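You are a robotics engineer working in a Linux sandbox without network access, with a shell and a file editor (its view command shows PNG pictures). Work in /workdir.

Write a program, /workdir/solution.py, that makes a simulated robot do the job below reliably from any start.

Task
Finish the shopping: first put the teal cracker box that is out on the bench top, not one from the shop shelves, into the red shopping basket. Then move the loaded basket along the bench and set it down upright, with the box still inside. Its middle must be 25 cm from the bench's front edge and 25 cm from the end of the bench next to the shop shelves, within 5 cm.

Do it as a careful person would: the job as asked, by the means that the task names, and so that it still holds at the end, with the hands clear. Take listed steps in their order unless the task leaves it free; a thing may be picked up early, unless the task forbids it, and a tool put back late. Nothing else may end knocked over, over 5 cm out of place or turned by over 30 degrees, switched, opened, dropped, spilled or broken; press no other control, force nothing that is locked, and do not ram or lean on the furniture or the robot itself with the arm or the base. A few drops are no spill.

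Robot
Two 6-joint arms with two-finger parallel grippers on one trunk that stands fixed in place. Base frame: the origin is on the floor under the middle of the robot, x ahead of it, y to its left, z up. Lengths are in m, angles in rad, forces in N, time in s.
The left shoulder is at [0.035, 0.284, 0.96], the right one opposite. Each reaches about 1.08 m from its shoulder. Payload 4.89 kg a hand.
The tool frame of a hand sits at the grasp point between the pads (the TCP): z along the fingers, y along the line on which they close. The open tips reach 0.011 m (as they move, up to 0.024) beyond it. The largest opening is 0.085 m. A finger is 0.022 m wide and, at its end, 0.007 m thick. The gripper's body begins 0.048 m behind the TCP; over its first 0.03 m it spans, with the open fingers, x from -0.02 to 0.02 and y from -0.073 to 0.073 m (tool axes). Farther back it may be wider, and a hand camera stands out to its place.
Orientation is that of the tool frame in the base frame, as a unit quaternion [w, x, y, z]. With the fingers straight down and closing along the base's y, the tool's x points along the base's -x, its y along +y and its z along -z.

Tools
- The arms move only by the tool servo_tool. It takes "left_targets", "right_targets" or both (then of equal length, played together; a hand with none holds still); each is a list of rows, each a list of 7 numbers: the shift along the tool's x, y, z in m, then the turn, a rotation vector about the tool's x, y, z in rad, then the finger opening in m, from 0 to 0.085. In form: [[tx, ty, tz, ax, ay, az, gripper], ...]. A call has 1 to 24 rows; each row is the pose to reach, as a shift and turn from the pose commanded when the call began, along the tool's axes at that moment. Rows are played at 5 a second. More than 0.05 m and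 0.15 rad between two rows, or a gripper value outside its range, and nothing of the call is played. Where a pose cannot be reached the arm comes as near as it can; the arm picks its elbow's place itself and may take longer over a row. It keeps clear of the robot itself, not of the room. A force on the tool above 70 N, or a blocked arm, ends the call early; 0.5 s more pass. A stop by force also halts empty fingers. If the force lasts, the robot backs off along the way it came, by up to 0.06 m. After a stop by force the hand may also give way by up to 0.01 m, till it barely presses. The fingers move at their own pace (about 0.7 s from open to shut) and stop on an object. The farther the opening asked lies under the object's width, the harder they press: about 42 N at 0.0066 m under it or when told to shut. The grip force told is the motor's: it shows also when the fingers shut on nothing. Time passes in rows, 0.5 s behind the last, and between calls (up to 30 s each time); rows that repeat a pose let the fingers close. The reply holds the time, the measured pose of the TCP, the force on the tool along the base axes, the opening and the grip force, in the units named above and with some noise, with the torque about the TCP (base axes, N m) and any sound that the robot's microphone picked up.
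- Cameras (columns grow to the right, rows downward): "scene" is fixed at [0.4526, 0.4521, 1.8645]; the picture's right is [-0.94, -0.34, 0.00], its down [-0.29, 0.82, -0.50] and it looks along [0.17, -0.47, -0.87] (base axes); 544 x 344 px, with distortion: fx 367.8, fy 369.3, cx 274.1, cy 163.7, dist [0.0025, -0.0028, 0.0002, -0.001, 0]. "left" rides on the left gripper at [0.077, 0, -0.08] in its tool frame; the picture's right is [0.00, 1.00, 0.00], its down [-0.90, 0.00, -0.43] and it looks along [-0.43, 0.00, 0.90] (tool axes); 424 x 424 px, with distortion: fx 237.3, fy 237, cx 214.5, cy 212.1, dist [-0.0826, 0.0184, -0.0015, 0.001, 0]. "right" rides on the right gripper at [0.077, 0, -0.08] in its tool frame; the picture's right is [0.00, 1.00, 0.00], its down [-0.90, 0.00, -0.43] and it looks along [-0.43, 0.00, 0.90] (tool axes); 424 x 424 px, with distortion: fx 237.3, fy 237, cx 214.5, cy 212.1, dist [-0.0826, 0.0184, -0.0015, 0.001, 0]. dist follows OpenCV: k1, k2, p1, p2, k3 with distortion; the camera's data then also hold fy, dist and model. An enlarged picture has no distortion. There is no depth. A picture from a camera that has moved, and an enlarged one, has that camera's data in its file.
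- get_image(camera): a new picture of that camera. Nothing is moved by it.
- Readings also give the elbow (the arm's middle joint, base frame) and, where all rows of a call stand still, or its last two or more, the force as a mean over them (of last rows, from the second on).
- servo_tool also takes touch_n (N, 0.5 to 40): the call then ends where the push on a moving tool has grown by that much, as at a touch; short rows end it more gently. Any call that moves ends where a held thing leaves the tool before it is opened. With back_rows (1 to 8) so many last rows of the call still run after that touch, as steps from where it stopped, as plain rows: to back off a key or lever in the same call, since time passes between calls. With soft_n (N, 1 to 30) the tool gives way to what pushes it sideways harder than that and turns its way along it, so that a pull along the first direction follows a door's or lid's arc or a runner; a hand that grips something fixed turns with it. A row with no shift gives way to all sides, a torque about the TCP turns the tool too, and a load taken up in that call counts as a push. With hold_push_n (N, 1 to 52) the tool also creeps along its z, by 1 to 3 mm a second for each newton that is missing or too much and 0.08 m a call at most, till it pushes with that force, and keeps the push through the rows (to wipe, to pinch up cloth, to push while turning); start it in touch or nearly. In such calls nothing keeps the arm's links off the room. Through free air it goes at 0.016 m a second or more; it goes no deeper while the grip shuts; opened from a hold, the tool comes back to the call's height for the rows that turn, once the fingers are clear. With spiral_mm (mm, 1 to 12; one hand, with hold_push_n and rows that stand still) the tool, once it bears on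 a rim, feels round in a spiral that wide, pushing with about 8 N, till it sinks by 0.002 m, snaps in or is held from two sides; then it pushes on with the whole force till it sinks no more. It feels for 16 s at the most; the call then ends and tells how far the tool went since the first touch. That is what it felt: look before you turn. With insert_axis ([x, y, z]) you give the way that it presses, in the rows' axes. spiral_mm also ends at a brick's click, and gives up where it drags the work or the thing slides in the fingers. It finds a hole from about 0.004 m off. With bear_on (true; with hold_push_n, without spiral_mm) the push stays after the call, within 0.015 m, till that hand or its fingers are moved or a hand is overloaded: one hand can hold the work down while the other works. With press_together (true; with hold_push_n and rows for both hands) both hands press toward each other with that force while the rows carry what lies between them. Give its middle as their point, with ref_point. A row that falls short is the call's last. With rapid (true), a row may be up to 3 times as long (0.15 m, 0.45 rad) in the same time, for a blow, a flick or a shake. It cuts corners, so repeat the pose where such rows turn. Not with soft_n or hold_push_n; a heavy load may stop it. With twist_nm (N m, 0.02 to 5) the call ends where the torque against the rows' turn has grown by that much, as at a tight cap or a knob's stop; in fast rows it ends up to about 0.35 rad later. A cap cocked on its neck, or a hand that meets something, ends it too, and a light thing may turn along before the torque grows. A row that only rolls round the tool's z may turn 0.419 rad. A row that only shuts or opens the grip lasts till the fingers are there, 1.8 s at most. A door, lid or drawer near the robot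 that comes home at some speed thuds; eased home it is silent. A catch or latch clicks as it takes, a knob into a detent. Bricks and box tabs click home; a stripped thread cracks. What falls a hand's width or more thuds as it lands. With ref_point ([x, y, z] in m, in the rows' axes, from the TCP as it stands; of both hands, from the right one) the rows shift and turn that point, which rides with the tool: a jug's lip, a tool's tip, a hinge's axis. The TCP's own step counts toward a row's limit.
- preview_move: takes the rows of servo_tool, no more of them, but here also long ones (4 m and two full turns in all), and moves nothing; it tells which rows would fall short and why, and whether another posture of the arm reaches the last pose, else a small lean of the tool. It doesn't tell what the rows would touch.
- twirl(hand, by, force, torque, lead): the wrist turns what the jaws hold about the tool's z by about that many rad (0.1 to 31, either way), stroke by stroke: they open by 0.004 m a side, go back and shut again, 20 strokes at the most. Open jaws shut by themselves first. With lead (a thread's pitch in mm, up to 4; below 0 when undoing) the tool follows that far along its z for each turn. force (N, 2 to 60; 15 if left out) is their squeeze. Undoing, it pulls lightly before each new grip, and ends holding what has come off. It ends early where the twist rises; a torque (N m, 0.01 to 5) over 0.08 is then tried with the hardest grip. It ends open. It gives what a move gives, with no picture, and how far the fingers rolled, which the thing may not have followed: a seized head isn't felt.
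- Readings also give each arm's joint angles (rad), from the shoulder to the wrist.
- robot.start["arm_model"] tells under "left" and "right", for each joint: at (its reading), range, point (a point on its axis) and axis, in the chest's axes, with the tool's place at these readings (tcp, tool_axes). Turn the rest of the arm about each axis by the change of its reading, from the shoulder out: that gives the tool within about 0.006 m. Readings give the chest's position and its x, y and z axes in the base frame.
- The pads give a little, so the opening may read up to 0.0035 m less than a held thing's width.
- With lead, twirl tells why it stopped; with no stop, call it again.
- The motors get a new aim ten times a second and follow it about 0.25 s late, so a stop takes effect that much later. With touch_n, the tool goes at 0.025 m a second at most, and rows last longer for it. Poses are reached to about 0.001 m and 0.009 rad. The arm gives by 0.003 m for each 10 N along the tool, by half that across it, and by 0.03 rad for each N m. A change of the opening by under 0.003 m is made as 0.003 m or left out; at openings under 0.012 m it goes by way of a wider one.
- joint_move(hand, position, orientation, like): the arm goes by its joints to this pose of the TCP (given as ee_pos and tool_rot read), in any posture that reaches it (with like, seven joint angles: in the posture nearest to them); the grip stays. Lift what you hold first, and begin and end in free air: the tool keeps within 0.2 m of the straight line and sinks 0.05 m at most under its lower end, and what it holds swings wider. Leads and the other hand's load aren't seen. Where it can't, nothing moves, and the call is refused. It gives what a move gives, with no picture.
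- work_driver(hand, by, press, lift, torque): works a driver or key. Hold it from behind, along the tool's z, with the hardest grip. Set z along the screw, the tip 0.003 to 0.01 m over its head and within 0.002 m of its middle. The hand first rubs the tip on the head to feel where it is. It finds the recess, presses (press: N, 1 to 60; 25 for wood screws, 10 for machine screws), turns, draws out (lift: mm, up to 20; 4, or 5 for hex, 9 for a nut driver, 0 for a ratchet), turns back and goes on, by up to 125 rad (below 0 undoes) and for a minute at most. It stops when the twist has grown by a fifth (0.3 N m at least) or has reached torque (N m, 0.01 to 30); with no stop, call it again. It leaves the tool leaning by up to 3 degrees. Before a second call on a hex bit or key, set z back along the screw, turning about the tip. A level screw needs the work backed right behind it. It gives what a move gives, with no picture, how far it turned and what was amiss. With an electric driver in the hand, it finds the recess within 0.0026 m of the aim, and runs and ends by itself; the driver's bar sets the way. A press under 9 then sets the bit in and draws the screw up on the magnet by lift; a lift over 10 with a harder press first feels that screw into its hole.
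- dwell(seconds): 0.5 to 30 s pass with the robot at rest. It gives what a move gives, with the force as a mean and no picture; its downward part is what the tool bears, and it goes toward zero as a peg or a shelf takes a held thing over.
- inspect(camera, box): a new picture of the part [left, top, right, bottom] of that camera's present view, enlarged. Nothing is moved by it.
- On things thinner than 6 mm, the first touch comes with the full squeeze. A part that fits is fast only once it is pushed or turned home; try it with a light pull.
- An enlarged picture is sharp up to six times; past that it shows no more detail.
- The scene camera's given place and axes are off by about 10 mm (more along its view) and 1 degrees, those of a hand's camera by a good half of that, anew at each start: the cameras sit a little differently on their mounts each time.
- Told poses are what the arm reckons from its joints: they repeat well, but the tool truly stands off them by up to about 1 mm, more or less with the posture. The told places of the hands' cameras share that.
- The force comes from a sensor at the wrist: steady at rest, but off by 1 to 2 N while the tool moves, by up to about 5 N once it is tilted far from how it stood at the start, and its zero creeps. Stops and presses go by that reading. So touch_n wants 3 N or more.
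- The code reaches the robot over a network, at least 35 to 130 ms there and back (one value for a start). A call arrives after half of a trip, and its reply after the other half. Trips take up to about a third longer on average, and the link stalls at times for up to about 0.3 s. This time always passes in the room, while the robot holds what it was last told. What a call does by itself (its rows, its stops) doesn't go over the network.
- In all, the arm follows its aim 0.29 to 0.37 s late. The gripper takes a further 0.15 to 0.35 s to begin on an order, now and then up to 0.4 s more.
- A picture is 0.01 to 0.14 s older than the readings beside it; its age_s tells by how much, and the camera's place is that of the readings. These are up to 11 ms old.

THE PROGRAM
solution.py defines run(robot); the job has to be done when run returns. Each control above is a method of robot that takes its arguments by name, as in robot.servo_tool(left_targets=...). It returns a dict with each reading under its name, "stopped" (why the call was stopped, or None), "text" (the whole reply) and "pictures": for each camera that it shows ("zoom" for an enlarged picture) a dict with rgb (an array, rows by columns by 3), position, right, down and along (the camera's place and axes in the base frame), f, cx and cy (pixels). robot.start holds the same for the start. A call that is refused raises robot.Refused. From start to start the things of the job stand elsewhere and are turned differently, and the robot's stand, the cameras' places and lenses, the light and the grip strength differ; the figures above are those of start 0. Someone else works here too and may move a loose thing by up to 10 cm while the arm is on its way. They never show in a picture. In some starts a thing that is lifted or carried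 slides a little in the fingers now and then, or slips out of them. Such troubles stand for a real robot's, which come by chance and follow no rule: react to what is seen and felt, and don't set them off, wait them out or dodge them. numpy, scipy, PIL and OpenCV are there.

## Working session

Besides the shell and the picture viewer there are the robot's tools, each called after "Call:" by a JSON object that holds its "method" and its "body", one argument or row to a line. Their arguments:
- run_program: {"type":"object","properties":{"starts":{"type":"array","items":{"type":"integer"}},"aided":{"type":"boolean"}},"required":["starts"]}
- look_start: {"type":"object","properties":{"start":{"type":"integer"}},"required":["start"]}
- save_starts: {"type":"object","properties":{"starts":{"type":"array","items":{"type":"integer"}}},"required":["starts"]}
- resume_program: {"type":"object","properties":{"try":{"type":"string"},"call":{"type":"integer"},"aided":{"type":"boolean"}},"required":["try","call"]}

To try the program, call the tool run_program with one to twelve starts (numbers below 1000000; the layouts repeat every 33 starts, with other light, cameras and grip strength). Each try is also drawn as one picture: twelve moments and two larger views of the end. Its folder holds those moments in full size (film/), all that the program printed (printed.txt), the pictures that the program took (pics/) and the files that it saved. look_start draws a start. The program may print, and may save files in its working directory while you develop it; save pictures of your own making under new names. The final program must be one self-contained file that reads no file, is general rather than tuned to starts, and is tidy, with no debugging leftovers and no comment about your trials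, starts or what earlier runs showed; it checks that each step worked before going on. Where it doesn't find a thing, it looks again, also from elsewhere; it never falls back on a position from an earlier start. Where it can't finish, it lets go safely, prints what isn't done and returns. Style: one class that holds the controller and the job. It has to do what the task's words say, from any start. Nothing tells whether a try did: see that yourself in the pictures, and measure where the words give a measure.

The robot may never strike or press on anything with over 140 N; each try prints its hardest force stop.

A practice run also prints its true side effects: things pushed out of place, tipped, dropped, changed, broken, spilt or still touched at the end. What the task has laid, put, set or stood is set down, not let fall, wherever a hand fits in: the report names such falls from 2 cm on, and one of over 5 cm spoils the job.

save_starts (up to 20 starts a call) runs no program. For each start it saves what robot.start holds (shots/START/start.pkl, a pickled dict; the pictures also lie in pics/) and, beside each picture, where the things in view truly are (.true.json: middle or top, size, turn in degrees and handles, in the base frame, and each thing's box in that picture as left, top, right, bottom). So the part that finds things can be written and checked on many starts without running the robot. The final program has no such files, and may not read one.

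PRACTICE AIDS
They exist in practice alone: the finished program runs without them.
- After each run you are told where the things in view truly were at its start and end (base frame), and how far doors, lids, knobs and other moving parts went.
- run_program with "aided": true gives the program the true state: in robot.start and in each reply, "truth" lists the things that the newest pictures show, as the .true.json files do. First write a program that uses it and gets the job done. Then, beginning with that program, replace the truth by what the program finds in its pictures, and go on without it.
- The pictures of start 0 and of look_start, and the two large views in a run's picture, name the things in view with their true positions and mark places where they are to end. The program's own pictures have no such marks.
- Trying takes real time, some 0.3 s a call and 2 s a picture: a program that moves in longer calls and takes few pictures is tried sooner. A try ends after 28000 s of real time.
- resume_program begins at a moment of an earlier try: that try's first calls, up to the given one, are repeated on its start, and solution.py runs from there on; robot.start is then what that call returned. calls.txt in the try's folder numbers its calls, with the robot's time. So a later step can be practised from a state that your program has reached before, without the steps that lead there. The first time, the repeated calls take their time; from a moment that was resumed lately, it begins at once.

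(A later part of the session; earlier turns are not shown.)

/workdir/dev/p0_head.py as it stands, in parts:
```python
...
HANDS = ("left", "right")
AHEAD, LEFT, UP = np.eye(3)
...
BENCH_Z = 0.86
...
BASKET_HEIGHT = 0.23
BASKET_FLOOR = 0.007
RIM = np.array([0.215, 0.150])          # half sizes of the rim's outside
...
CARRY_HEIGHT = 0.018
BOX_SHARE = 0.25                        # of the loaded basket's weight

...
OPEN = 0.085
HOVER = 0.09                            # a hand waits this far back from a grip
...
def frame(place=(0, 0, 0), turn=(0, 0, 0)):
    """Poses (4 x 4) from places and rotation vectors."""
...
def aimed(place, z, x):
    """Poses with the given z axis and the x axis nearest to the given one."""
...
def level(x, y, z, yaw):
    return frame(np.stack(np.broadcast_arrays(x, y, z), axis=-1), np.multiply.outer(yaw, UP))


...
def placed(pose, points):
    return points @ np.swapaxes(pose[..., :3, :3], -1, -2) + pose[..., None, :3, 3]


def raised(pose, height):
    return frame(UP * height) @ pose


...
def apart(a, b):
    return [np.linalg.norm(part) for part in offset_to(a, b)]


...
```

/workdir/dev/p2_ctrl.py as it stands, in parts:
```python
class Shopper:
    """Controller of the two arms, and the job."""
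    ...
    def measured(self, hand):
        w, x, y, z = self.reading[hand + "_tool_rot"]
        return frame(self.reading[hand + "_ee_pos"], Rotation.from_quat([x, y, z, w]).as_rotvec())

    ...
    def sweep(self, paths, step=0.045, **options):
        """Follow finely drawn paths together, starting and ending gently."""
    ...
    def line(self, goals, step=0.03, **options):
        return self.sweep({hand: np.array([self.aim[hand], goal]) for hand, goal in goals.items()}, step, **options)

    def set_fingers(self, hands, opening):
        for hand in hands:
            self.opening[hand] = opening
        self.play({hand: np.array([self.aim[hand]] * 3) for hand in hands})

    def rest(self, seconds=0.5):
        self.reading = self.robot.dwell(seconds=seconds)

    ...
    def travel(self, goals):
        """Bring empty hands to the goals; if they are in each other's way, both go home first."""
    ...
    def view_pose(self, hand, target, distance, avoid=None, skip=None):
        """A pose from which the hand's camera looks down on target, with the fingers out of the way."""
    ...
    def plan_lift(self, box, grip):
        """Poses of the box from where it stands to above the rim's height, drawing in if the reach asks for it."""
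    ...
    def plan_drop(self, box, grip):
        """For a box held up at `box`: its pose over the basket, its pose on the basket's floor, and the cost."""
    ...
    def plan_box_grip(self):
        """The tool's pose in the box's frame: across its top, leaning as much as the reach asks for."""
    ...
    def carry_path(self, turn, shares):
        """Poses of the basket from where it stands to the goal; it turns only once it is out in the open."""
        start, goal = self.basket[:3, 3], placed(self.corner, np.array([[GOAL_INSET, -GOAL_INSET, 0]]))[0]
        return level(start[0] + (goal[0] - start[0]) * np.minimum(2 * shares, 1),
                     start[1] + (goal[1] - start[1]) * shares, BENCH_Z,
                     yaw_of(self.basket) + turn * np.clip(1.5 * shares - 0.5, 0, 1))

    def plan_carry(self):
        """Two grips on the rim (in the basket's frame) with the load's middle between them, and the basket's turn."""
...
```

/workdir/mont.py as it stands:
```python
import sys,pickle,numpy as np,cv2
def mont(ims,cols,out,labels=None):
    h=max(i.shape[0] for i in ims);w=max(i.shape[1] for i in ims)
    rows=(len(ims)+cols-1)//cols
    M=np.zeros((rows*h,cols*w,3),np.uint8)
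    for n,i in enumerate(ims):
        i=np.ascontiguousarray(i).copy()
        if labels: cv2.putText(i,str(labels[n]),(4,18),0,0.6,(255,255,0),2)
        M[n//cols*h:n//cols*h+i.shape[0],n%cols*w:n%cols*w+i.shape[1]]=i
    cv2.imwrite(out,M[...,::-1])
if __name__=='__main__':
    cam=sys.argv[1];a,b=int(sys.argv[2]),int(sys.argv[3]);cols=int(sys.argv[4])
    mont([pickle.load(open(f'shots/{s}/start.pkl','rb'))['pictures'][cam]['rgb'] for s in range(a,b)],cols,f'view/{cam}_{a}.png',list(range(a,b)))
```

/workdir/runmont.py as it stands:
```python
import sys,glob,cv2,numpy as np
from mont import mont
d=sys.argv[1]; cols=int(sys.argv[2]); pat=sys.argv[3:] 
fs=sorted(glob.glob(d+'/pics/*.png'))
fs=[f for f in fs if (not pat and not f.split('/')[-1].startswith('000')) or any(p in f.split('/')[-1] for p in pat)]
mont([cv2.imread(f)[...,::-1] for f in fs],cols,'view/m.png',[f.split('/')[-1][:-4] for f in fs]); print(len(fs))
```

```bash
cd /workdir; cat > dev/aided.py <<'E'
    # ------------------------------------------------------------ aided job
    def truth(self, r):
        for t in r.get('truth', []): self.T[t['name']] = t
    def pose_of(self, name):
        t = self.T[name]
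        return level(t['centre'][0], t['centre'][1], t['centre'][2] if 'box' in name else BENCH_Z, np.radians(t['yaw']))
    def snap(self, hand, tag):
        r = self.robot.get_image(camera=hand); self.truth(r)
        self.log.append(dict(tag=tag, hand=hand, pic=r['pictures'][hand], truth=dict(self.T), opening=dict(self.opening), aim=dict(self.aim), reading={k: v for k, v in self.reading.items() if k != 'pictures'}))
    def say(self, tag):
        r = self.reading; self.truth(r)
        f = lambda n: (self.T[n]['centre'], self.T[n]['yaw'], self.T[n]['tilt']) if n in self.T else None
        extra = {k: v for k, v in r.items() if k not in self.robot.start and k not in ('pictures', 'truth') and 'allow a turn' not in k}
        print(f"{r['time']:6.1f} {tag:10s} stop={r['stopped']} {extra if extra else ''}", *[f"{h[0]}:F{r[h+'_force']} M{r[h+'_moment']} w{r[h+'_gripper_width']} g{r[h+'_grasp_force']} e{np.round(apart(self.aim[h], self.measured(h)),3)}" for h in HANDS if self.opening[h] < 0.08 or h == 'right'], 'box', f('butter cracker box'), 'bas', f('shopping basket'))
    def run(self):
        import pickle
        self.T = {}; self.log = []; self.truth(self.robot.start)
        try: self.job()
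        except Trouble as e: print('TROUBLE', e)
        finally: pickle.dump(dict(log=self.log, start=dict(self.robot.start)), open('log.pkl', 'wb'))
    def job(self):
        BX, BS = 'butter cracker box', 'shopping basket'
        goals = {h: aimed([0.53, y, 1.33], -UP, -AHEAD) for h, y in (('left', 0.33), ('right', -0.33))}
        self.travel(goals); self.snap('left', 'survey'); self.snap('right', 'survey'); self.say('survey')
        b = self.T['bench top']['top']; self.corner = level(b[0] - .401, b[1] + .975, .86, 0.)
        self.box, self.basket = self.pose_of(BX), self.pose_of(BS)
        self.travel({'left': self.view_pose('left', placed(self.corner, np.array([[0.12, -0.12, 0]]))[0], 0.5)}); self.snap('left', 'corner')
        self.travel({'right': self.view_pose('right', self.box[:3, 3] + UP * 0.05, 0.36)}); self.snap('right', 'boxview')
        self.box = self.pose_of(BX)
        for attempt in range(4):
            grip, way = self.plan_box_grip()
            left = self.view_pose('left', self.basket[:3, 3] + UP * 0.15, 0.5, avoid=way)
            self.travel({'left': left, 'right': self.box @ grip @ frame(-HOVER * UP)}); self.snap('right', 'hover'); self.say('hover')
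            box = self.pose_of(BX)
            if apart(box, self.box)[0] < 0.004: break
            print('MOVED box'); self.box = box
        self.snap('left', 'watch0'); self.basket = self.pose_of(BS)
        self.line({'right': self.box @ grip}, touch_n=6); self.say('down'); self.snap('right', 'around')
        self.set_fingers(['right'], 0.045); self.say('closed'); self.snap('right', 'closed')
        lift, _ = self.plan_lift(self.box, grip)
        ok = self.sweep({'right': lift @ grip}, 0.03); self.say('lifted'); self.snap('right', 'lifted')
        if not ok: return self.post()
        across, down, _ = self.plan_drop(lift[-1], grip)
        ok = self.sweep({'right': across @ grip}, 0.035); self.say('over'); self.snap('right', 'over'); self.snap('left', 'over')
        if not ok: return self.post()
        if apart(self.basket, self.pose_of(BS))[0] > 0.004:
            print('MOVED basket'); self.basket = self.pose_of(BS)
            across, down, _ = self.plan_drop(across[-1], grip); self.sweep({'right': across @ grip}, 0.035)
        ok = self.line({'right': raised(down, 0.035) @ grip}); self.say('low')
        if not ok: return self.post()
        self.line({'right': raised(down, -0.01) @ grip}, 0.005, touch_n=4); self.say('set'); self.rest(); self.say('rest')
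        self.set_fingers(['right'], OPEN); self.say('open')
        self.line({'right': self.aim['right'] @ frame(-HOVER * UP)}); self.snap('right', 'inside'); self.snap('left', 'inside'); self.say('inside')
        self.box, self.basket = self.pose_of(BX), self.pose_of(BS)
        for attempt in range(4):
            grips, turn = self.plan_carry()
            self.opening = dict.fromkeys(HANDS, 0.058)
            self.travel({h: self.basket @ grips[h] @ frame(-HOVER * UP) for h in HANDS}); self.snap('left', 'rimhover'); self.snap('right', 'rimhover'); self.say('rimhover')
            if apart(self.basket, self.pose_of(BS))[0] < 0.004: break
            print('MOVED basket'); self.box, self.basket = self.pose_of(BX), self.pose_of(BS)
        self.line({h: self.basket @ grips[h] for h in HANDS}, touch_n=8); self.say('rimdown')
        self.set_fingers(HANDS, 0.0); self.say('rimclosed')
        ok = self.line({h: raised(self.basket, CARRY_HEIGHT) @ grips[h] for h in HANDS}, 0.008); self.say('up')
        if not ok: return self.post()
        path = raised(self.carry_path(turn, np.linspace(0, 1, 31)), CARRY_HEIGHT)
        for part in (path[:16], path[15:]):
            ok = self.sweep({h: part @ grips[h] for h in HANDS}, 0.02); self.say('carried')
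            if not ok: return self.post()
        self.line({h: raised(path[-1], -CARRY_HEIGHT - 0.004) @ grips[h] for h in HANDS}, 0.005, touch_n=6); self.say('setdown')
        self.set_fingers(HANDS, 0.058); self.say('open')
        self.line({h: self.aim[h] @ frame(-HOVER * UP) for h in HANDS}); self.basket = raised(path[-1], -CARRY_HEIGHT)
        self.opening = dict.fromkeys(HANDS, OPEN)
        self.travel({'right': self.home['right']})
        self.travel({'left': self.view_pose('left', self.basket[:3, 3] + UP * 0.15, 0.52)}); self.snap('left', 'final'); self.say('final')
        print('goal error', placed(np.linalg.inv(self.corner), self.pose_of(BS)[None, :3, 3]).round(3))
    def post(self):
        print('SLIP', self.reading['text']); self.rest(1.5); self.say('after'); self.snap('right', 'slip'); self.snap('left', 'slip'); self.say('after')


def run(robot):
    Shopper(robot).run()
E
cat dev/p0_head.py dev/p2_ctrl.py dev/aided.py > solution.py
```

```text
(no output)
```

Call:
{"method": "run_program", "body": {
  "starts": [0],
  "aided": true
}}

```text
start 0: the program ran to its end; ended at 92 s after 44 calls; force stops 0; side effects: none; picture: runs/007_start0/film.png
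truly, at the start (base frame, m): butter cracker box middle [0.654, -0.327, 0.966], turned 34.0 degrees; shopping basket middle [0.752, 0.11, 0.975], turned 91.0 degrees; bench top top [0.861, -0.375, 0.86], turned -90.0 degrees; shopping basket right handle middle [0.747, 0.272, 1.094], turned to 90.0 degrees (shut 90.0, open -12.0); shopping basket left handle middle [0.755, -0.052, 1.094], turned to 90.0 degrees (shut 90.0, open -12.0)
truly, at the end (base frame, m): butter cracker box middle [0.711, 0.354, 0.97], turned 49.0 degrees; shopping basket middle [0.71, 0.352, 0.975], turned 92.0 degrees; bench top top [0.861, -0.375, 0.86], turned -90.0 degrees; shopping basket left handle middle [0.713, 0.19, 1.094], turned to 90.0 degrees (shut 90.0, open -12.0); shopping basket right handle middle [0.704, 0.513, 1.094], turned to 90.0 degrees (shut 90.0, open -12.0)
truly, parts that move: shopping basket right handle turns from 90 (shut) to -12 (open) degrees: 90 at the start, 90 to 90 on the way, 90 at the end; shopping basket left handle turns from 90 (shut) to -12 (open) degrees: 90 at the start, 90 to 90 on the way, 90 at the end; flap turns from 0 (shut) to 170 (open) degrees: -0 at the start, -0 to -0 on the way, -0 at the end; ink pad lid turns from 0 (shut) to 180 (open) degrees: -0 at the start, -0 to -0 on the way, -0 at the end; void key slides from 0 (shut) to 3 (open) mm: -0 at the start, -0 to -0 on the way, -0 at the end; clear key slides from 0 (shut) to 3 (open) mm: -0 at the start, -0 to -0 on the way, -0 at the end; cash drawer slides from 0 (shut) to 270 (open) mm: 0 at the start, 0 to 0 on the way, 0 at the end; no sale key slides from 0 (shut) to 3 (open) mm: -0 at the start, -0 to -0 on the way, -0 at the end
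, 0.1] M[0.0, 0.05, 0.03] w0.0585 g0.0 e[0.001 0.002] box ([0.753, 0.113, 0.97], 49.0, 0) bas ([0.752, 0.11, 0.975], 91.0, 0)
  59.8 rimdown    stop=None  l:F[-0.2, -0.2, -0.2] M[0.02, -0.02, 0.06] w0.0585 g0.0 e[0.001 0.01 ] r:F[0.0, -0.3, -0.2] M[0.06, -0.04, 0.04] w0.0585 g0.0 e[0.001 0.002] box ([0.753, 0.113, 0.97], 49.0, 0) bas ([0.752, 0.11, 0.975], 91.0, 0)
  61.8 rimclosed  stop=None {'left_mean force': [-0.05, -2.01, -0.07], 'right_mean force': [0.01, 0.3, 0.08]} l:F[0.3, -3.4, -0.1] M[-0.79, 0.03, 0.05] w0.0163 g36.1 e[0.002 0.028] r:F[0.3, 2.0, -0.1] M[0.15, -0.21, 0.15] w0.0163 g41.6 e[0.    0.006] box ([0.753, 0.114, 0.97], 49.0, 0) bas ([0.752, 0.111, 0.975], 92.0, 0)
  63.3 up         stop=None  l:F[-0.4, -3.5, -4.7] M[-0.67, 0.05, -0.01] w0.0163 g36.8 e[0.002 0.021] r:F[0.8, 3.1, -7.5] M[0.17, 0.08, 0.1] w0.0163 g41.7 e[0.001 0.009] box ([0.753, 0.114, 0.987], 49.0, 0) bas ([0.752, 0.111, 0.992], 91.0, 0)
  66.2 carried    stop=None  l:F[-0.3, -4.0, -4.8] M[-0.59, 0.05, 0.0] w0.0163 g36.4 e[0.002 0.019] r:F[0.3, 3.0, -7.6] M[0.24, -0.02, 0.1] w0.0163 g41.4 e[0.    0.009] box ([0.711, 0.234, 0.987], 49.0, 0) bas ([0.709, 0.231, 0.992], 91.0, 0)
  69.0 carried    stop=None  l:F[-0.5, -5.8, -4.9] M[-0.39, -0.03, 0.03] w0.0163 g36.5 e[0.002 0.018] r:F[0.2, 4.2, -6.9] M[0.24, -0.01, 0.13] w0.0163 g41.5 e[0.001 0.011] box ([0.71, 0.354, 0.987], 49.0, 0) bas ([0.709, 0.351, 0.992], 91.0, 0)
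  71.2 setdown    stop=stopped in row 7 (right hand): the force on the tool changed by as much as was asked; the commanded pose now lies on the row's line, as far along as the tool got {'stopped in row 7 (right hand)': "the force on the tool changed by as much as was asked; the commanded pose now lies on the row's line, as far along as the tool got"} l:F[-0.7, -3.4, -1.0] M[-0.2, 0.04, 0.06] w0.0163 g36.3 e[0. 0.] r:F[0.6, 3.1, -4.8] M[0.05, 0.17, 0.05] w0.0163 g41.6 e[0. 0.] box ([0.711, 0.354, 0.97], 49.0, 0) bas ([0.71, 0.352, 0.975], 92.0, 0)
  74.0 open       stop=None {'left_mean force': [-0.08, -0.21, -0.14], 'right_mean force': [0.14, 0.04, -1.32]} l:F[0.0, 0.0, 0.0] M[-0.02, -0.01, 0.05] w0.0575 g0.1 e[0. 0.] r:F[0.3, -0.2, -0.8] M[0.06, 0.0, 0.03] w0.0585 g0.0 e[0.001 0.005] box ([0.711, 0.354, 0.97], 49.0, 0) bas ([0.71, 0.352, 0.975], 92.0, 0)
  91.9 final      stop=None  r:F[-0.1, 0.4, 0.1] M[-0.05, -0.01, -0.01] w0.0853 g0.1 e[0.003 0.009] box ([0.711, 0.354, 0.97], 49.0, 0) bas ([0.71, 0.352, 0.975], 92.0, 0)
goal error [[ 0.25  -0.248  0.   ]]
```

```bash
cd /workdir; head -12 runs/007_start0/printed.txt | cut -c1-420; python runmont.py runs/007_start0 5; python - <<'E'
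import cv2
i=cv2.imread('/workdir/view/m.png');cv2.imwrite('/workdir/view/m.png',cv2.resize(i,None,fx=.8,fy=.8,interpolation=cv2.INTER_AREA))
E
```

```text
   2.6 survey     stop=None  r:F[-0.2, 0.2, 0.0] M[-0.02, -0.03, 0.01] w0.0853 g0.1 e[0.    0.002] box ([0.654, -0.327, 0.966], 34.0, 0) bas ([0.752, 0.11, 0.975], 91.0, 0)
  13.2 hover      stop=None  r:F[0.1, -1.0, -1.0] M[0.19, -0.08, 0.06] w0.0853 g0.0 e[0.001 0.003] box ([0.654, -0.327, 0.966], 34.0, 0) bas ([0.752, 0.11, 0.975], 91.0, 0)
  17.8 down       stop=None  r:F[0.2, -1.1, -1.1] M[0.17, -0.07, 0.1] w0.0853 g0.0 e[0.    0.003] box ([0.654, -0.327, 0.966], 34.0, 0) bas ([0.752, 0.11, 0.975], 91.0, 0)
  20.9 closed     stop=None {'left_mean force': [0.63, -0.66, -0.38], 'right_mean force': [-0.23, -1.08, 2.85]} r:F[-0.9, -0.9, 4.7] M[0.13, 0.02, 0.08] w0.0517 g33.8 e[0.004 0.003] box ([0.655, -0.327, 0.966], 34.0, 0) bas ([0.752, 0.11, 0.975], 91.0, 0)
  24.5 lifted     stop=None  r:F[0.3, -0.8, -5.5] M[0.16, -0.05, 0.07] w0.0513 g32.0 e[0.001 0.002] box ([0.655, -0.325, 1.237], 34.0, 0) bas ([0.752, 0.11, 0.975], 91.0, 0)
  28.5 over       stop=None  r:F[-0.7, -0.5, -5.7] M[0.14, -0.2, -0.01] w0.0507 g31.4 e[0.    0.005] box ([0.723, 0.018, 1.237], 49.0, 1) bas ([0.752, 0.11, 0.975], 91.0, 0)
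  32.0 low        stop=None  r:F[-0.5, -1.0, -5.1] M[0.17, -0.15, 0.03] w0.0507 g31.0 e[0.001 0.006] box ([0.753, 0.112, 1.004], 49.0, 1) bas ([0.752, 0.11, 0.975], 91.0, 0)
  35.1 set        stop=stopped in row 12 (right hand): the force on the tool changed by as much as was asked; the commanded pose now lies on the row's line, as far along as the tool got {'stopped in row 12 (right hand)': "the force on the tool changed by as much as was asked; the commanded pose now lies on the row's line, as far along as the tool got"} r:F[-0.2, -0.1, -2.9] M[0.12, -0.13, 0.01] w0.0507 g31.0 e[0. 0.]
  36.2 rest       stop=None {'left_mean force': [0.4, -0.9, -0.18], 'right_mean force': [-0.43, -0.51, -4.03]} r:F[-0.3, -0.7, -4.4] M[0.16, -0.12, 0.03] w0.0507 g30.8 e[0.    0.002] box ([0.753, 0.112, 0.97], 49.0, 0) bas ([0.752, 0.11, 0.975], 91.0, 0)
  38.3 open       stop=None {'left_mean force': [0.4, -0.87, -0.18], 'right_mean force': [-0.37, -0.66, -1.88]} r:F[-0.6, -0.8, -1.0] M[0.17, -0.17, 0.01] w0.0853 g0.0 e[0.    0.002] box ([0.753, 0.113, 0.97], 49.0, 0) bas ([0.752, 0.11, 0.975], 91.0, 0)
  40.1 inside     stop=None  r:F[-0.4, -0.5, -1.5] M[0.15, -0.16, 0.0] w0.0853 g0.1 e[0.001 0.002] box ([0.753, 0.113, 0.97], 49.0, 0) bas ([0.752, 0.11, 0.975], 91.0, 0)
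  55.3 rimhover   stop=None  l:F[0.0, 0.0, 0.0] M[-0.02, -0.02, 0.05] w0.0585 g0.1 e[0.002 0.01 ] r:F[0.3, -0.1, 0.1] M[0.0, 0.05, 0.03] w0.0585 g0.0 e[0.001 0.002] box ([0.753, 0.113, 0.97], 49.0, 0) bas ([0.752, 0.11, 0.975], 91.0, 0)
16
```

View /workdir/view/m.png

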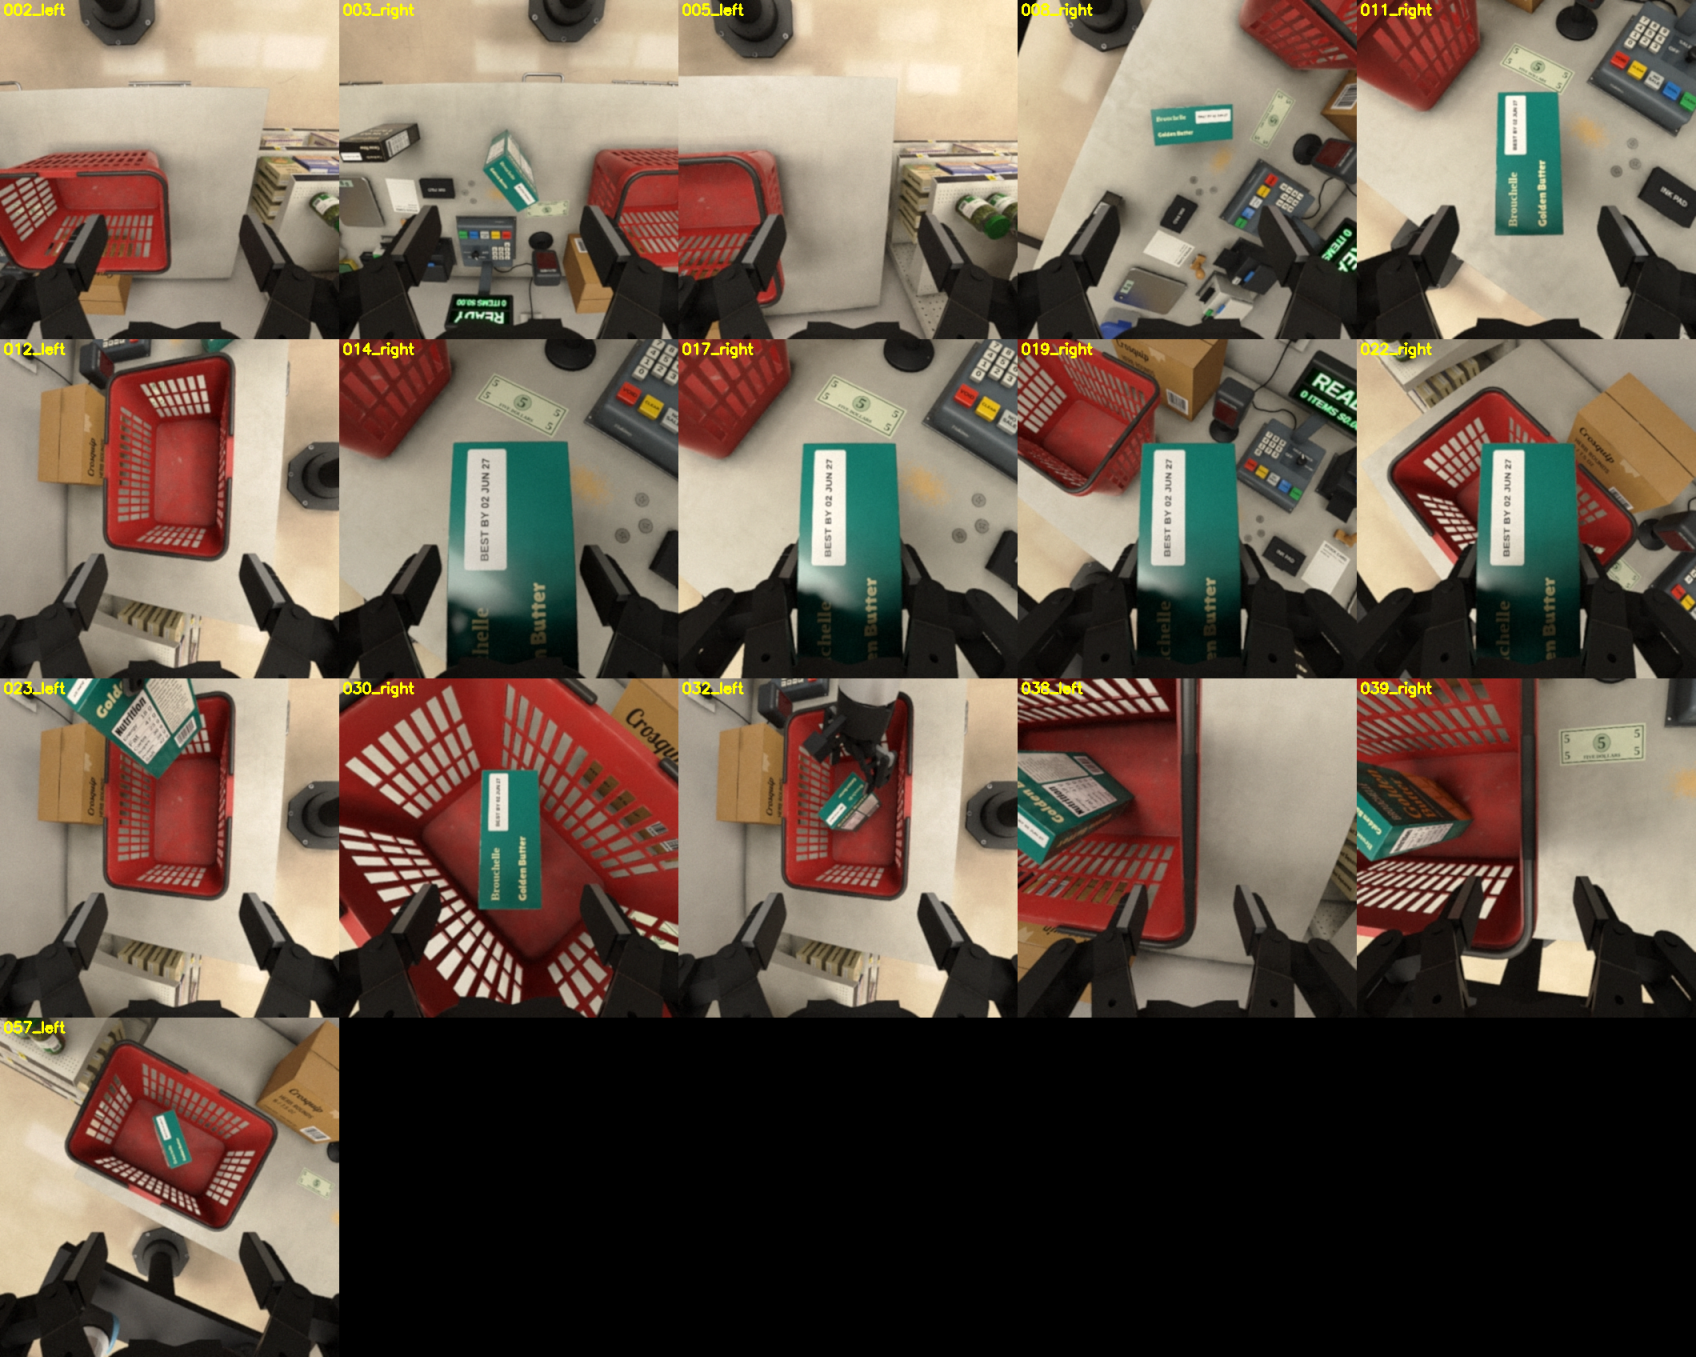

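```bash
cd /workdir; python - <<'E'
s=open('dev/aided.py').read()
s=s.replace("""        print(f"{r['time']:6.1f} {tag:10s} stop={r['stopped']} {extra if extra else ''}",""","""        extra = {k: v for k, v in extra.items() if 'mean force' not in k and not k.startswith('stopped')}
        print(f"{r['time']:6.1f} {tag:10s} stop={(r['stopped'] or '')[:110]} {extra if extra else ''}",""")
s=s.replace("'bas', f('shopping basket'))","'bas', f('shopping basket'), file=open('say.txt', 'a'))")
s=s.replace("print('SLIP', self.reading['text']);","print('SLIP', self.reading['stopped']);")
open('dev/aided.py','w').write(s)
s=open('dev/p0_head.py').read()
s=s.replace("BOX_SHARE = 0.25 ","BOX_SHARE = 0.37 ").replace("BASKET_FLOOR = 0.007","BASKET_FLOOR = 0.004")
open('dev/p0_head.py','w').write(s)
E
cat dev/p0_head.py dev/p2_ctrl.py dev/aided.py > solution.py
```

```text
(no output)
```

Call:
{"method": "run_program", "body": {
  "starts": [1,2,3,4,5,6,7,8,9,10,11,12],
  "aided": true
}}

```text
start 1: the program ran to its end; ended at 76 s after 42 calls; force stops 0; side effects: none; picture: runs/008_start1/film.png
truly, at the start (base frame, m): butter cracker box middle [0.512, -0.372, 0.966], turned 153.0 degrees; shopping basket middle [0.609, 0.066, 0.975], turned -73.0 degrees; bench top top [0.861, -0.275, 0.86], turned -90.0 degrees; shopping basket left handle middle [0.564, 0.221, 1.094], turned to 90.0 degrees (shut 90.0, open -12.0); shopping basket right handle middle [0.656, -0.089, 1.094], turned to 90.0 degrees (shut 90.0, open -12.0)
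truly, at the end (base frame, m): butter cracker box middle [0.712, 0.451, 0.97], turned 63.0 degrees; shopping basket middle [0.712, 0.45, 0.975], turned -74.0 degrees; bench top top [0.861, -0.275, 0.86], turned -90.0 degrees; shopping basket left handle middle [0.667, 0.606, 1.094], turned to 90.0 degrees (shut 90.0, open -12.0); shopping basket right handle middle [0.759, 0.295, 1.094], turned to 90.0 degrees (shut 90.0, open -12.0)
truly, parts that move: shopping basket left handle turns from 90 (shut) to -12 (open) degrees: 90 at the start, 90 to 90 on the way, 90 at the end; shopping basket right handle turns from 90 (shut) to -12 (open) degrees: 90 at the start, 90 to 90 on the way, 90 at the end; flap turns from 0 (shut) to 170 (open) degrees: -0 at the start, -0 to -0 on the way, -0 at the end; ink pad lid turns from 0 (shut) to 180 (open) degrees: -0 at the start, -0 to -0 on the way, -0 at the end; cash drawer slides from 0 (shut) to 270 (open) mm: 0 at the start, 0 to 0 on the way, 0 at the end; front case flap turns from 0 (shut) to 150 (open) degrees: -0 at the start, -0 to -0 on the way, -0 at the end; top bench drawer unit drawer slides from 0 (shut) to 495 (open) mm: 0 at the start, 0 to 0 on the way, 0 at the end; void key slides from 0 (shut) to 3 (open) mm: -0 at the start, -0 to -0 on the way, -0 at the end
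goal error [[ 0.252 -0.25   0.   ]]

start 2: the program ran to its end; ended at 87 s after 43 calls; force stops 0; side effects: none; picture: runs/008_start2/film.png
truly, at the start (base frame, m): butter cracker box middle [0.652, -0.268, 0.966], turned -97.0 degrees; shopping basket middle [0.655, 0.07, 0.975], turned 98.0 degrees; bench top top [0.911, -0.275, 0.86], turned -90.0 degrees; shopping basket right handle middle [0.633, 0.23, 1.094], turned to 90.0 degrees (shut 90.0, open -12.0); shopping basket left handle middle [0.675, -0.091, 1.094], turned to 90.0 degrees (shut 90.0, open -12.0)
truly, at the end (base frame, m): butter cracker box middle [0.762, 0.453, 0.97], turned -112.0 degrees; shopping basket middle [0.761, 0.452, 0.975], turned 98.0 degrees; bench top top [0.911, -0.275, 0.86], turned -90.0 degrees; shopping basket right handle middle [0.738, 0.612, 1.094], turned to 90.0 degrees (shut 90.0, open -12.0); shopping basket left handle middle [0.781, 0.291, 1.094], turned to 90.0 degrees (shut 90.0, open -12.0)
truly, parts that move: shopping basket right handle turns from 90 (shut) to -12 (open) degrees: 90 at the start, 90 to 90 on the way, 90 at the end; shopping basket left handle turns from 90 (shut) to -12 (open) degrees: 90 at the start, 90 to 90 on the way, 90 at the end; flap turns from 0 (shut) to 170 (open) degrees: -0 at the start, -0 to -0 on the way, -0 at the end; ink pad lid turns from 0 (shut) to 180 (open) degrees: -0 at the start, -0 to -0 on the way, -0 at the end; no sale key slides from 0 (shut) to 3 (open) mm: -0 at the start, -0 to -0 on the way, -0 at the end; clear key slides from 0 (shut) to 3 (open) mm: -0 at the start, -0 to -0 on the way, -0 at the end; total key slides from 0 (shut) to 3 (open) mm: -0 at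 the start, -0 to -0 on the way, -0 at the end; void key slides from 0 (shut) to 3 (open) mm: -0 at the start, -0 to -0 on the way, -0 at the end
goal error [[ 0.251 -0.248  0.   ]]

start 3: the program ran to its end; ended at 86 s after 44 calls; force stops 0; side effects: none; picture: runs/008_start3/film.png
truly, at the start (base frame, m): butter cracker box middle [0.522, -0.237, 0.966], turned 79.0 degrees; shopping basket middle [0.644, 0.134, 0.975], turned 174.0 degrees; bench top top [0.811, -0.325, 0.86], turned -90.0 degrees; shopping basket right handle middle [0.483, 0.15, 1.094], turned to 90.0 degrees (shut 90.0, open -12.0)
truly, at the end (base frame, m): butter cracker box middle [0.662, 0.404, 0.97], turned 64.0 degrees; shopping basket middle [0.661, 0.401, 0.975], turned 174.0 degrees; bench top top [0.811, -0.325, 0.86], turned -90.0 degrees; shopping basket right handle middle [0.499, 0.417, 1.094], turned to 90.0 degrees (shut 90.0, open -12.0); shopping basket left handle middle [0.821, 0.382, 1.094], turned to 90.0 degrees (shut 90.0, open -12.0)
truly, parts that move: shopping basket right handle turns from 90 (shut) to -12 (open) degrees: 90 at the start, 90 to 90 on the way, 90 at the end; flap turns from 0 (shut) to 170 (open) degrees: -0 at the start, -0 to -0 on the way, -0 at the end; shopping basket left handle turns from 90 (shut) to -12 (open) degrees: 90 at the start, 90 to 90 on the way, 90 at the end; cash drawer slides from 0 (shut) to 270 (open) mm: 0 at the start, 0 to 0 on the way, 0 at the end; ink pad lid turns from 0 (shut) to 180 (open) degrees: -0 at the start, -0 to -0 on the way, -0 at the end; void key slides from 0 (shut) to 3 (open) mm: -0 at the start, -0 to -0 on the way, -0 at the end; clear key slides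 from 0 (shut) to 3 (open) mm: -0 at the start, -0 to -0 on the way, -0 at the end; no sale key slides from 0 (shut) to 3 (open) mm: -0 at the start, -0 to -0 on the way, -0 at the end
goal error [[ 0.251 -0.249  0.   ]]

start 4: the program ran to its end; ended at 93 s after 44 calls; force stops 0; side effects: none; picture: runs/008_start4/film.png
truly, at the start (base frame, m): butter cracker box middle [0.633, -0.274, 0.966], turned 50.0 degrees; shopping basket middle [0.746, 0.061, 0.975], turned -87.0 degrees; bench top top [0.861, -0.275, 0.86], turned -90.0 degrees; shopping basket right handle middle [0.755, -0.101, 1.095], turned to 90.0 degrees (shut 90.0, open -12.0)
truly, at the end (base frame, m): butter cracker box middle [0.712, 0.455, 0.97], turned 50.0 degrees; shopping basket middle [0.71, 0.452, 0.975], turned -87.0 degrees; bench top top [0.861, -0.275, 0.86], turned -90.0 degrees; shopping basket left handle middle [0.703, 0.613, 1.094], turned to 90.0 degrees (shut 90.0, open -12.0); shopping basket right handle middle [0.719, 0.29, 1.094], turned to 90.0 degrees (shut 90.0, open -12.0)
truly, parts that move: shopping basket right handle turns from 90 (shut) to -12 (open) degrees: 90 at the start, 90 to 90 on the way, 90 at the end; shopping basket left handle turns from 90 (shut) to -12 (open) degrees: 90 at the start, 90 to 90 on the way, 90 at the end; flap turns from 0 (shut) to 170 (open) degrees: -0 at the start, -0 to -0 on the way, -0 at the end; ink pad lid turns from 0 (shut) to 180 (open) degrees: -0 at the start, -0 to -0 on the way, -0 at the end; no sale key slides from 0 (shut) to 3 (open) mm: -0 at the start, -0 to -0 on the way, -0 at the end; clear key slides from 0 (shut) to 3 (open) mm: -0 at the start, -0 to -0 on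 the way, -0 at the end; total key slides from 0 (shut) to 3 (open) mm: -0 at the start, -0 to -0 on the way, -0 at the end; void key slides from 0 (shut) to 3 (open) mm: -0 at the start, -0 to -0 on the way, -0 at the end
goal error [[ 0.25  -0.248  0.   ]]

start 5: the program ran to its end; ended at 31 s after 23 calls; force stops 0; side effects: none; picture: runs/008_start5/film.png
truly, at the start (base frame, m): butter cracker box middle [0.596, -0.414, 0.966], turned 2.0 degrees; shopping basket middle [0.853, 0.04, 0.975], turned -96.0 degrees; bench top top [0.911, -0.275, 0.86], turned -90.0 degrees
truly, at the end (base frame, m): butter cracker box middle [0.819, -0.314, 0.923], turned 99.0 degrees; shopping basket middle [0.853, 0.04, 0.975], turned -96.0 degrees; bench top top [0.911, -0.275, 0.86], turned -90.0 degrees; shopping basket left handle middle [0.87, 0.201, 1.095], turned to 90.0 degrees (shut 90.0, open -12.0); shopping basket right handle middle [0.838, -0.121, 1.095], turned to 90.0 degrees (shut 90.0, open -12.0); flap middle [0.641, -0.555, 1.04], turned to -0.0 degrees (shut 0.0, open 170.0)
truly, parts that move: flap turns from 0 (shut) to 170 (open) degrees: -0 at the start, -0 to -0 on the way, -0 at the end; shopping basket left handle turns from 90 (shut) to -12 (open) degrees: 90 at the start, 90 to 90 on the way, 90 at the end; shopping basket right handle turns from 90 (shut) to -12 (open) degrees: 90 at the start, 90 to 90 on the way, 90 at the end; ink pad lid turns from 0 (shut) to 180 (open) degrees: -0 at the start, -0 to -0 on the way, -0 at the end; cash key slides from 0 (shut) to 3 (open) mm: -0 at the start, -0 to -0 on the way, -0 at the end; cash drawer slides from 0 (shut) to 270 (open) mm: 0 at the start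, 0 to 0 on the way, 0 at the end; total key slides from 0 (shut) to 3 (open) mm: -0 at the start, -0 to -0 on the way, -0 at the end; no sale key slides from 0 (shut) to 3 (open) mm: -0 at the start, -0 to -0 on the way, -0 at the end
SLIP stopped in row 8 (right hand): the held thing left the tool; the commanded pose is now the measured one

start 6: the program ran to its end; ended at 22 s after 19 calls; force stops 0; side effects: butter cracker box was let fall 3 cm into its place; picture: runs/008_start6/film.png
truly, at the start (base frame, m): butter cracker box middle [0.567, -0.287, 0.966], turned 91.0 degrees; shopping basket middle [0.627, -0.017, 0.975], turned 4.0 degrees; bench top top [0.861, -0.325, 0.86], turned -90.0 degrees; shopping basket left handle middle [0.466, -0.028, 1.094], turned to 90.0 degrees (shut 90.0, open -12.0)
truly, at the end (base frame, m): butter cracker box middle [0.567, -0.289, 0.966], turned 91.0 degrees; shopping basket middle [0.627, -0.017, 0.975], turned 4.0 degrees; bench top top [0.861, -0.325, 0.86], turned -90.0 degrees; shopping basket left handle middle [0.466, -0.028, 1.094], turned to 90.0 degrees (shut 90.0, open -12.0); flap middle [0.591, -0.605, 1.04], turned to -0.0 degrees (shut 0.0, open 170.0); shopping basket right handle middle [0.788, -0.004, 1.094], turned to 90.0 degrees (shut 90.0, open -12.0); cocoa cookie box middle [0.591, -0.605, 0.95], turned -90.0 degrees; coin middle [0.77, -0.41, 0.861], turned 60.0 degrees; coin middle [0.805, -0.435, 0.861], turned 110.0 degrees; coin middle [0.84, -0.41, 0.861], turned 160.0 degrees; ink pad lid middle [0.783, -0.525, 0.876], turned to -0.0 degrees (shut 0.0, open 180.0); cash drawer middle [0.617, -0.18, 0.749], slid to 0.0 (shut 0.0, open 0.27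)
truly, parts that move: shopping basket left handle turns from 90 (shut) to -12 (open) degrees: 90 at the start, 90 to 90 on the way, 90 at the end; flap turns from 0 (shut) to 170 (open) degrees: -0 at the start, -0 to -0 on the way, -0 at the end; shopping basket right handle turns from 90 (shut) to -12 (open) degrees: 90 at the start, 90 to 90 on the way, 90 at the end; ink pad lid turns from 0 (shut) to 180 (open) degrees: -0 at the start, -0 to -0 on the way, -0 at the end; cash drawer slides from 0 (shut) to 270 (open) mm: 0 at the start, 0 to 0 on the way, 0 at the end; clear key slides from 0 (shut) to 3 (open) mm: -0 at the start, -0 to -0 on the way, -0 at the end; void key slides from 0 (shut) to 3 (open) mm: -0 at the start, -0 to -0 on the way, -0 at the end; no sale key slides from 0 (shut) to 3 (open) mm: -0 at the start, -0 to -0 on the way, -0 at the end
SLIP stopped in row 8 (right hand): the held thing left the tool; the commanded pose is now the measured one

start 7: the program ran to its end; ended at 89 s after 44 calls; force stops 0; side effects: none; picture: runs/008_start7/film.png
truly, at the start (base frame, m): butter cracker box middle [0.592, -0.373, 0.966], turned 37.0 degrees; shopping basket middle [0.698, 0.126, 0.975], turned 85.0 degrees; bench top top [0.811, -0.275, 0.86], turned -90.0 degrees; shopping basket right handle middle [0.71, 0.287, 1.095], turned to 90.0 degrees (shut 90.0, open -12.0); shopping basket left handle middle [0.684, -0.035, 1.095], turned to 90.0 degrees (shut 90.0, open -12.0)
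truly, at the end (base frame, m): butter cracker box middle [0.66, 0.455, 0.97], turned 67.0 degrees; shopping basket middle [0.66, 0.451, 0.975], turned 85.0 degrees; bench top top [0.811, -0.275, 0.86], turned -90.0 degrees; shopping basket left handle middle [0.644, 0.29, 1.094], turned to 90.0 degrees (shut 90.0, open -12.0); shopping basket right handle middle [0.673, 0.613, 1.094], turned to 90.0 degrees (shut 90.0, open -12.0)
truly, parts that move: shopping basket right handle turns from 90 (shut) to -12 (open) degrees: 90 at the start, 90 to 90 on the way, 90 at the end; shopping basket left handle turns from 90 (shut) to -12 (open) degrees: 90 at the start, 90 to 90 on the way, 90 at the end; flap turns from 0 (shut) to 170 (open) degrees: -0 at the start, -0 to -0 on the way, -0 at the end; ink pad lid turns from 0 (shut) to 180 (open) degrees: -0 at the start, -0 to -0 on the way, -0 at the end; cash key slides from 0 (shut) to 3 (open) mm: -0 at the start, -0 to -0 on the way, -0 at the end; total key slides from 0 (shut) to 3 (open) mm: -0 at the start, -0 to -0 on the way, -0 at the end; no sale key slides from 0 (shut) to 3 (open) mm: -0 at the start, -0 to -0 on the way, -0 at the end; clear key slides from 0 (shut) to 3 (open) mm: -0 at the start, -0 to -0 on the way, -0 at the end
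goal error [[ 0.25  -0.249  0.   ]]

start 8: the program ran to its end; ended at 94 s after 44 calls; force stops 0; side effects: none; picture: runs/008_start8/film.png
truly, at the start (base frame, m): butter cracker box middle [0.85, -0.283, 0.966], turned 90.0 degrees; shopping basket middle [0.792, 0.064, 0.975], turned -177.0 degrees; bench top top [0.911, -0.325, 0.86], turned -90.0 degrees; shopping basket right handle middle [0.631, 0.053, 1.094], turned to 90.0 degrees (shut 90.0, open -12.0)
truly, at the end (base frame, m): butter cracker box middle [0.761, 0.405, 0.97], turned 60.0 degrees; shopping basket middle [0.76, 0.403, 0.975], turned -177.0 degrees; bench top top [0.911, -0.325, 0.86], turned -90.0 degrees; shopping basket right handle middle [0.598, 0.392, 1.094], turned to 90.0 degrees (shut 90.0, open -12.0); shopping basket left handle middle [0.921, 0.411, 1.094], turned to 90.0 degrees (shut 90.0, open -12.0)
truly, parts that move: shopping basket right handle turns from 90 (shut) to -12 (open) degrees: 90 at the start, 90 to 90 on the way, 90 at the end; flap turns from 0 (shut) to 170 (open) degrees: -0 at the start, -0 to -0 on the way, -0 at the end; clear key slides from 0 (shut) to 3 (open) mm: -0 at the start, -0 to -0 on the way, -0 at the end; void key slides from 0 (shut) to 3 (open) mm: -0 at the start, -0 to -0 on the way, -0 at the end; no sale key slides from 0 (shut) to 3 (open) mm: -0 at the start, -0 to -0 on the way, -0 at the end; total key slides from 0 (shut) to 3 (open) mm: -0 at the start, -0 to -0 on the way, -0 at the end; cash key slides from 0 (shut) to 3 (open) mm: -0 at the start, -0 to -0 on the way, -0 at the end; 0 key slides from 0 (shut) to 3 (open) mm: -0 at the start, -0 to -0 on the way, -0 at the end
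goal error [[ 0.25  -0.247  0.   ]]

start 9: the program ran to its end; ended at 27 s after 19 calls; force stops 0; side effects: butter cracker box was let fall 3 cm into its place; picture: runs/008_start9/film.png
truly, at the start (base frame, m): butter cracker box middle [0.648, -0.283, 0.966], turned 10.0 degrees; shopping basket middle [0.724, 0.203, 0.975], turned -105.0 degrees; bench top top [0.911, -0.275, 0.86], turned -90.0 degrees; shopping basket right handle middle [0.683, 0.046, 1.094], turned to 90.0 degrees (shut 90.0, open -12.0)
truly, at the end (base frame, m): butter cracker box middle [0.651, -0.283, 0.966], turned 10.0 degrees; shopping basket middle [0.724, 0.203, 0.975], turned -105.0 degrees; bench top top [0.911, -0.275, 0.86], turned -90.0 degrees; flap middle [0.641, -0.555, 1.04], turned to -0.0 degrees (shut 0.0, open 170.0); shopping basket left handle middle [0.767, 0.359, 1.094], turned to 90.0 degrees (shut 90.0, open -12.0); shopping basket right handle middle [0.683, 0.046, 1.094], turned to 90.0 degrees (shut 90.0, open -12.0); cocoa cookie box middle [0.641, -0.555, 0.95], turned -90.0 degrees; coin middle [0.82, -0.36, 0.861], turned 60.0 degrees; coin middle [0.855, -0.385, 0.861], turned 110.0 degrees; ink pad lid middle [0.833, -0.475, 0.876], turned to -0.0 degrees (shut 0.0, open 180.0); coin middle [0.89, -0.36, 0.861], turned 160.0 degrees; ink pad middle [0.834, -0.475, 0.865], turned -90.0 degrees; clear key middle [0.995, -0.282, 0.915], slid to -0.0 (shut 0.0, open 0.003); no sale key middle [0.995, -0.32, 0.915], slid to -0.0 (shut 0.0, open 0.003); void key middle [0.995, -0.244, 0.915], slid to -0.0 (shut 0.0, open 0.003); total key middle [0.995, -0.358, 0.915], slid to -0.0 (shut 0.0, open 0.003)
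truly, parts that move: shopping basket right handle turns from 90 (shut) to -12 (open) degrees: 90 at the start, 90 to 90 on the way, 90 at the end; shopping basket left handle turns from 90 (shut) to -12 (open) degrees: 90 at the start, 90 to 90 on the way, 90 at the end; flap turns from 0 (shut) to 170 (open) degrees: -0 at the start, -0 to -0 on the way, -0 at the end; ink pad lid turns from 0 (shut) to 180 (open) degrees: -0 at the start, -0 to -0 on the way, -0 at the end; cash drawer slides from 0 (shut) to 270 (open) mm: 0 at the start, 0 to 0 on the way, 0 at the end; clear key slides from 0 (shut) to 3 (open) mm: -0 at the start, -0 to -0 on the way, -0 at the end; no sale key slides from 0 (shut) to 3 (open) mm: -0 at the start, -0 to -0 on the way, -0 at the end; void key slides from 0 (shut) to 3 (open) mm: -0 at the start, -0 to -0 on the way, -0 at the end
SLIP stopped in row 7 (right hand): the held thing left the tool; the commanded pose is now the measured one

start 10: the program ran to its end; ended at 24 s after 19 calls; force stops 0; side effects: none; picture: runs/008_start10/film.png
truly, at the start (base frame, m): butter cracker box middle [0.585, -0.338, 0.966], turned 99.0 degrees; shopping basket middle [0.667, 0.05, 0.975], turned 90.0 degrees; bench top top [0.911, -0.275, 0.86], turned -90.0 degrees; shopping basket left handle middle [0.667, -0.112, 1.094], turned to 90.0 degrees (shut 90.0, open -12.0); shopping basket right handle middle [0.665, 0.212, 1.094], turned to 90.0 degrees (shut 90.0, open -12.0)
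truly, at the end (base frame, m): butter cracker box middle [0.582, -0.335, 0.966], turned 99.0 degrees; shopping basket middle [0.667, 0.05, 0.975], turned 90.0 degrees; bench top top [0.911, -0.275, 0.86], turned -90.0 degrees; shopping basket right handle middle [0.665, 0.212, 1.094], turned to 90.0 degrees (shut 90.0, open -12.0); shopping basket left handle middle [0.667, -0.112, 1.094], turned to 90.0 degrees (shut 90.0, open -12.0); flap middle [0.641, -0.555, 1.04], turned to -0.0 degrees (shut 0.0, open 170.0); cocoa cookie box middle [0.641, -0.555, 0.95], turned -90.0 degrees
truly, parts that move: shopping basket left handle turns from 90 (shut) to -12 (open) degrees: 90 at the start, 90 to 90 on the way, 90 at the end; shopping basket right handle turns from 90 (shut) to -12 (open) degrees: 90 at the start, 90 to 90 on the way, 90 at the end; flap turns from 0 (shut) to 170 (open) degrees: -0 at the start, -0 to -0 on the way, -0 at the end; ink pad lid turns from 0 (shut) to 180 (open) degrees: -0 at the start, -0 to -0 on the way, -0 at the end; cash drawer slides from 0 (shut) to 270 (open) mm: 0 at the start, 0 to 0 on the way, 0 at the end; no sale key slides from 0 (shut) to 3 (open) mm: -0 at the start, -0 to -0 on the way, -0 at the end; total key slides from 0 (shut) to 3 (open) mm: -0 at the start, -0 to -0 on the way, -0 at the end; clear key slides from 0 (shut) to 3 (open) mm: -0 at the start, -0 to -0 on the way, -0 at the end
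SLIP stopped in row 14 (right hand): the held thing left the tool; the commanded pose is now the measured one

start 11: the program ran to its end; ended at 81 s after 43 calls; force stops 0; side effects: none; picture: runs/008_start11/film.png
truly, at the start (base frame, m): butter cracker box middle [0.639, -0.439, 0.966], turned -67.0 degrees; shopping basket middle [0.708, -0.074, 0.975], turned 15.0 degrees; bench top top [0.861, -0.325, 0.86], turned -90.0 degrees; shopping basket left handle middle [0.551, -0.115, 1.094], turned to 90.0 degrees (shut 90.0, open -12.0)
truly, at the end (base frame, m): butter cracker box middle [0.709, 0.416, 0.97], turned -21.0 degrees; shopping basket middle [0.711, 0.415, 0.975], turned 16.0 degrees; bench top top [0.861, -0.325, 0.86], turned -90.0 degrees; shopping basket left handle middle [0.556, 0.371, 1.094], turned to 90.0 degrees (shut 90.0, open -12.0); shopping basket right handle middle [0.866, 0.462, 1.094], turned to 90.0 degrees (shut 90.0, open -12.0)
truly, parts that move: shopping basket left handle turns from 90 (shut) to -12 (open) degrees: 90 at the start, 90 to 90 on the way, 90 at the end; flap turns from 0 (shut) to 170 (open) degrees: -0 at the start, -0 to -0 on the way, -0 at the end; ink pad lid turns from 0 (shut) to 180 (open) degrees: -0 at the start, -0 to -0 on the way, -0 at the end; total key slides from 0 (shut) to 3 (open) mm: -0 at the start, -0 to -0 on the way, -0 at the end; cash key slides from 0 (shut) to 3 (open) mm: -0 at the start, -0 to -0 on the way, -0 at the end; no sale key slides from 0 (shut) to 3 (open) mm: -0 at the start, -0 to -0 on the way, -0 at the end; clear key slides from 0 (shut) to 3 (open) mm: -0 at the start, -0 to -0 on the way, -0 at the end; shopping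 basket right handle turns from 90 (shut) to -12 (open) degrees: 90 at the start, 90 to 90 on the way, 90 at the end
goal error [[ 0.251 -0.235  0.   ]]

start 12: the program ran to its end; ended at 75 s after 41 calls; force stops 0; side effects: none; picture: runs/008_start12/film.png
truly, at the start (base frame, m): butter cracker box middle [0.617, -0.461, 0.966], turned -120.0 degrees; shopping basket middle [0.571, 0.027, 0.975], turned -81.0 degrees; bench top top [0.811, -0.325, 0.86], turned -90.0 degrees; shopping basket right handle middle [0.598, -0.133, 1.094], turned to 90.0 degrees (shut 90.0, open -12.0); shopping basket left handle middle [0.546, 0.187, 1.094], turned to 90.0 degrees (shut 90.0, open -12.0)
truly, at the end (base frame, m): butter cracker box middle [0.662, 0.399, 0.97], turned -135.0 degrees; shopping basket middle [0.661, 0.401, 0.975], turned -81.0 degrees; bench top top [0.811, -0.325, 0.86], turned -90.0 degrees; shopping basket left handle middle [0.635, 0.561, 1.094], turned to 90.0 degrees (shut 90.0, open -12.0); shopping basket right handle middle [0.688, 0.242, 1.094], turned to 90.0 degrees (shut 90.0, open -12.0)
truly, parts that move: shopping basket right handle turns from 90 (shut) to -12 (open) degrees: 90 at the start, 90 to 90 on the way, 90 at the end; shopping basket left handle turns from 90 (shut) to -12 (open) degrees: 90 at the start, 90 to 90 on the way, 90 at the end; flap turns from 0 (shut) to 170 (open) degrees: -0 at the start, -0 to -0 on the way, -0 at the end; ink pad lid turns from 0 (shut) to 180 (open) degrees: -0 at the start, -0 to -0 on the way, -0 at the end; cash key slides from 0 (shut) to 3 (open) mm: -0 at the start, -0 to -0 on the way, -0 at the end; total key slides from 0 (shut)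 to 3 (open) mm: -0 at the start, -0 to -0 on the way, -0 at the end; no sale key slides from 0 (shut) to 3 (open) mm: -0 at the start, -0 to -0 on the way, -0 at the end; clear key slides from 0 (shut) to 3 (open) mm: -0 at the start, -0 to -0 on the way, -0 at the end
goal error [[ 0.251 -0.249  0.   ]]
```

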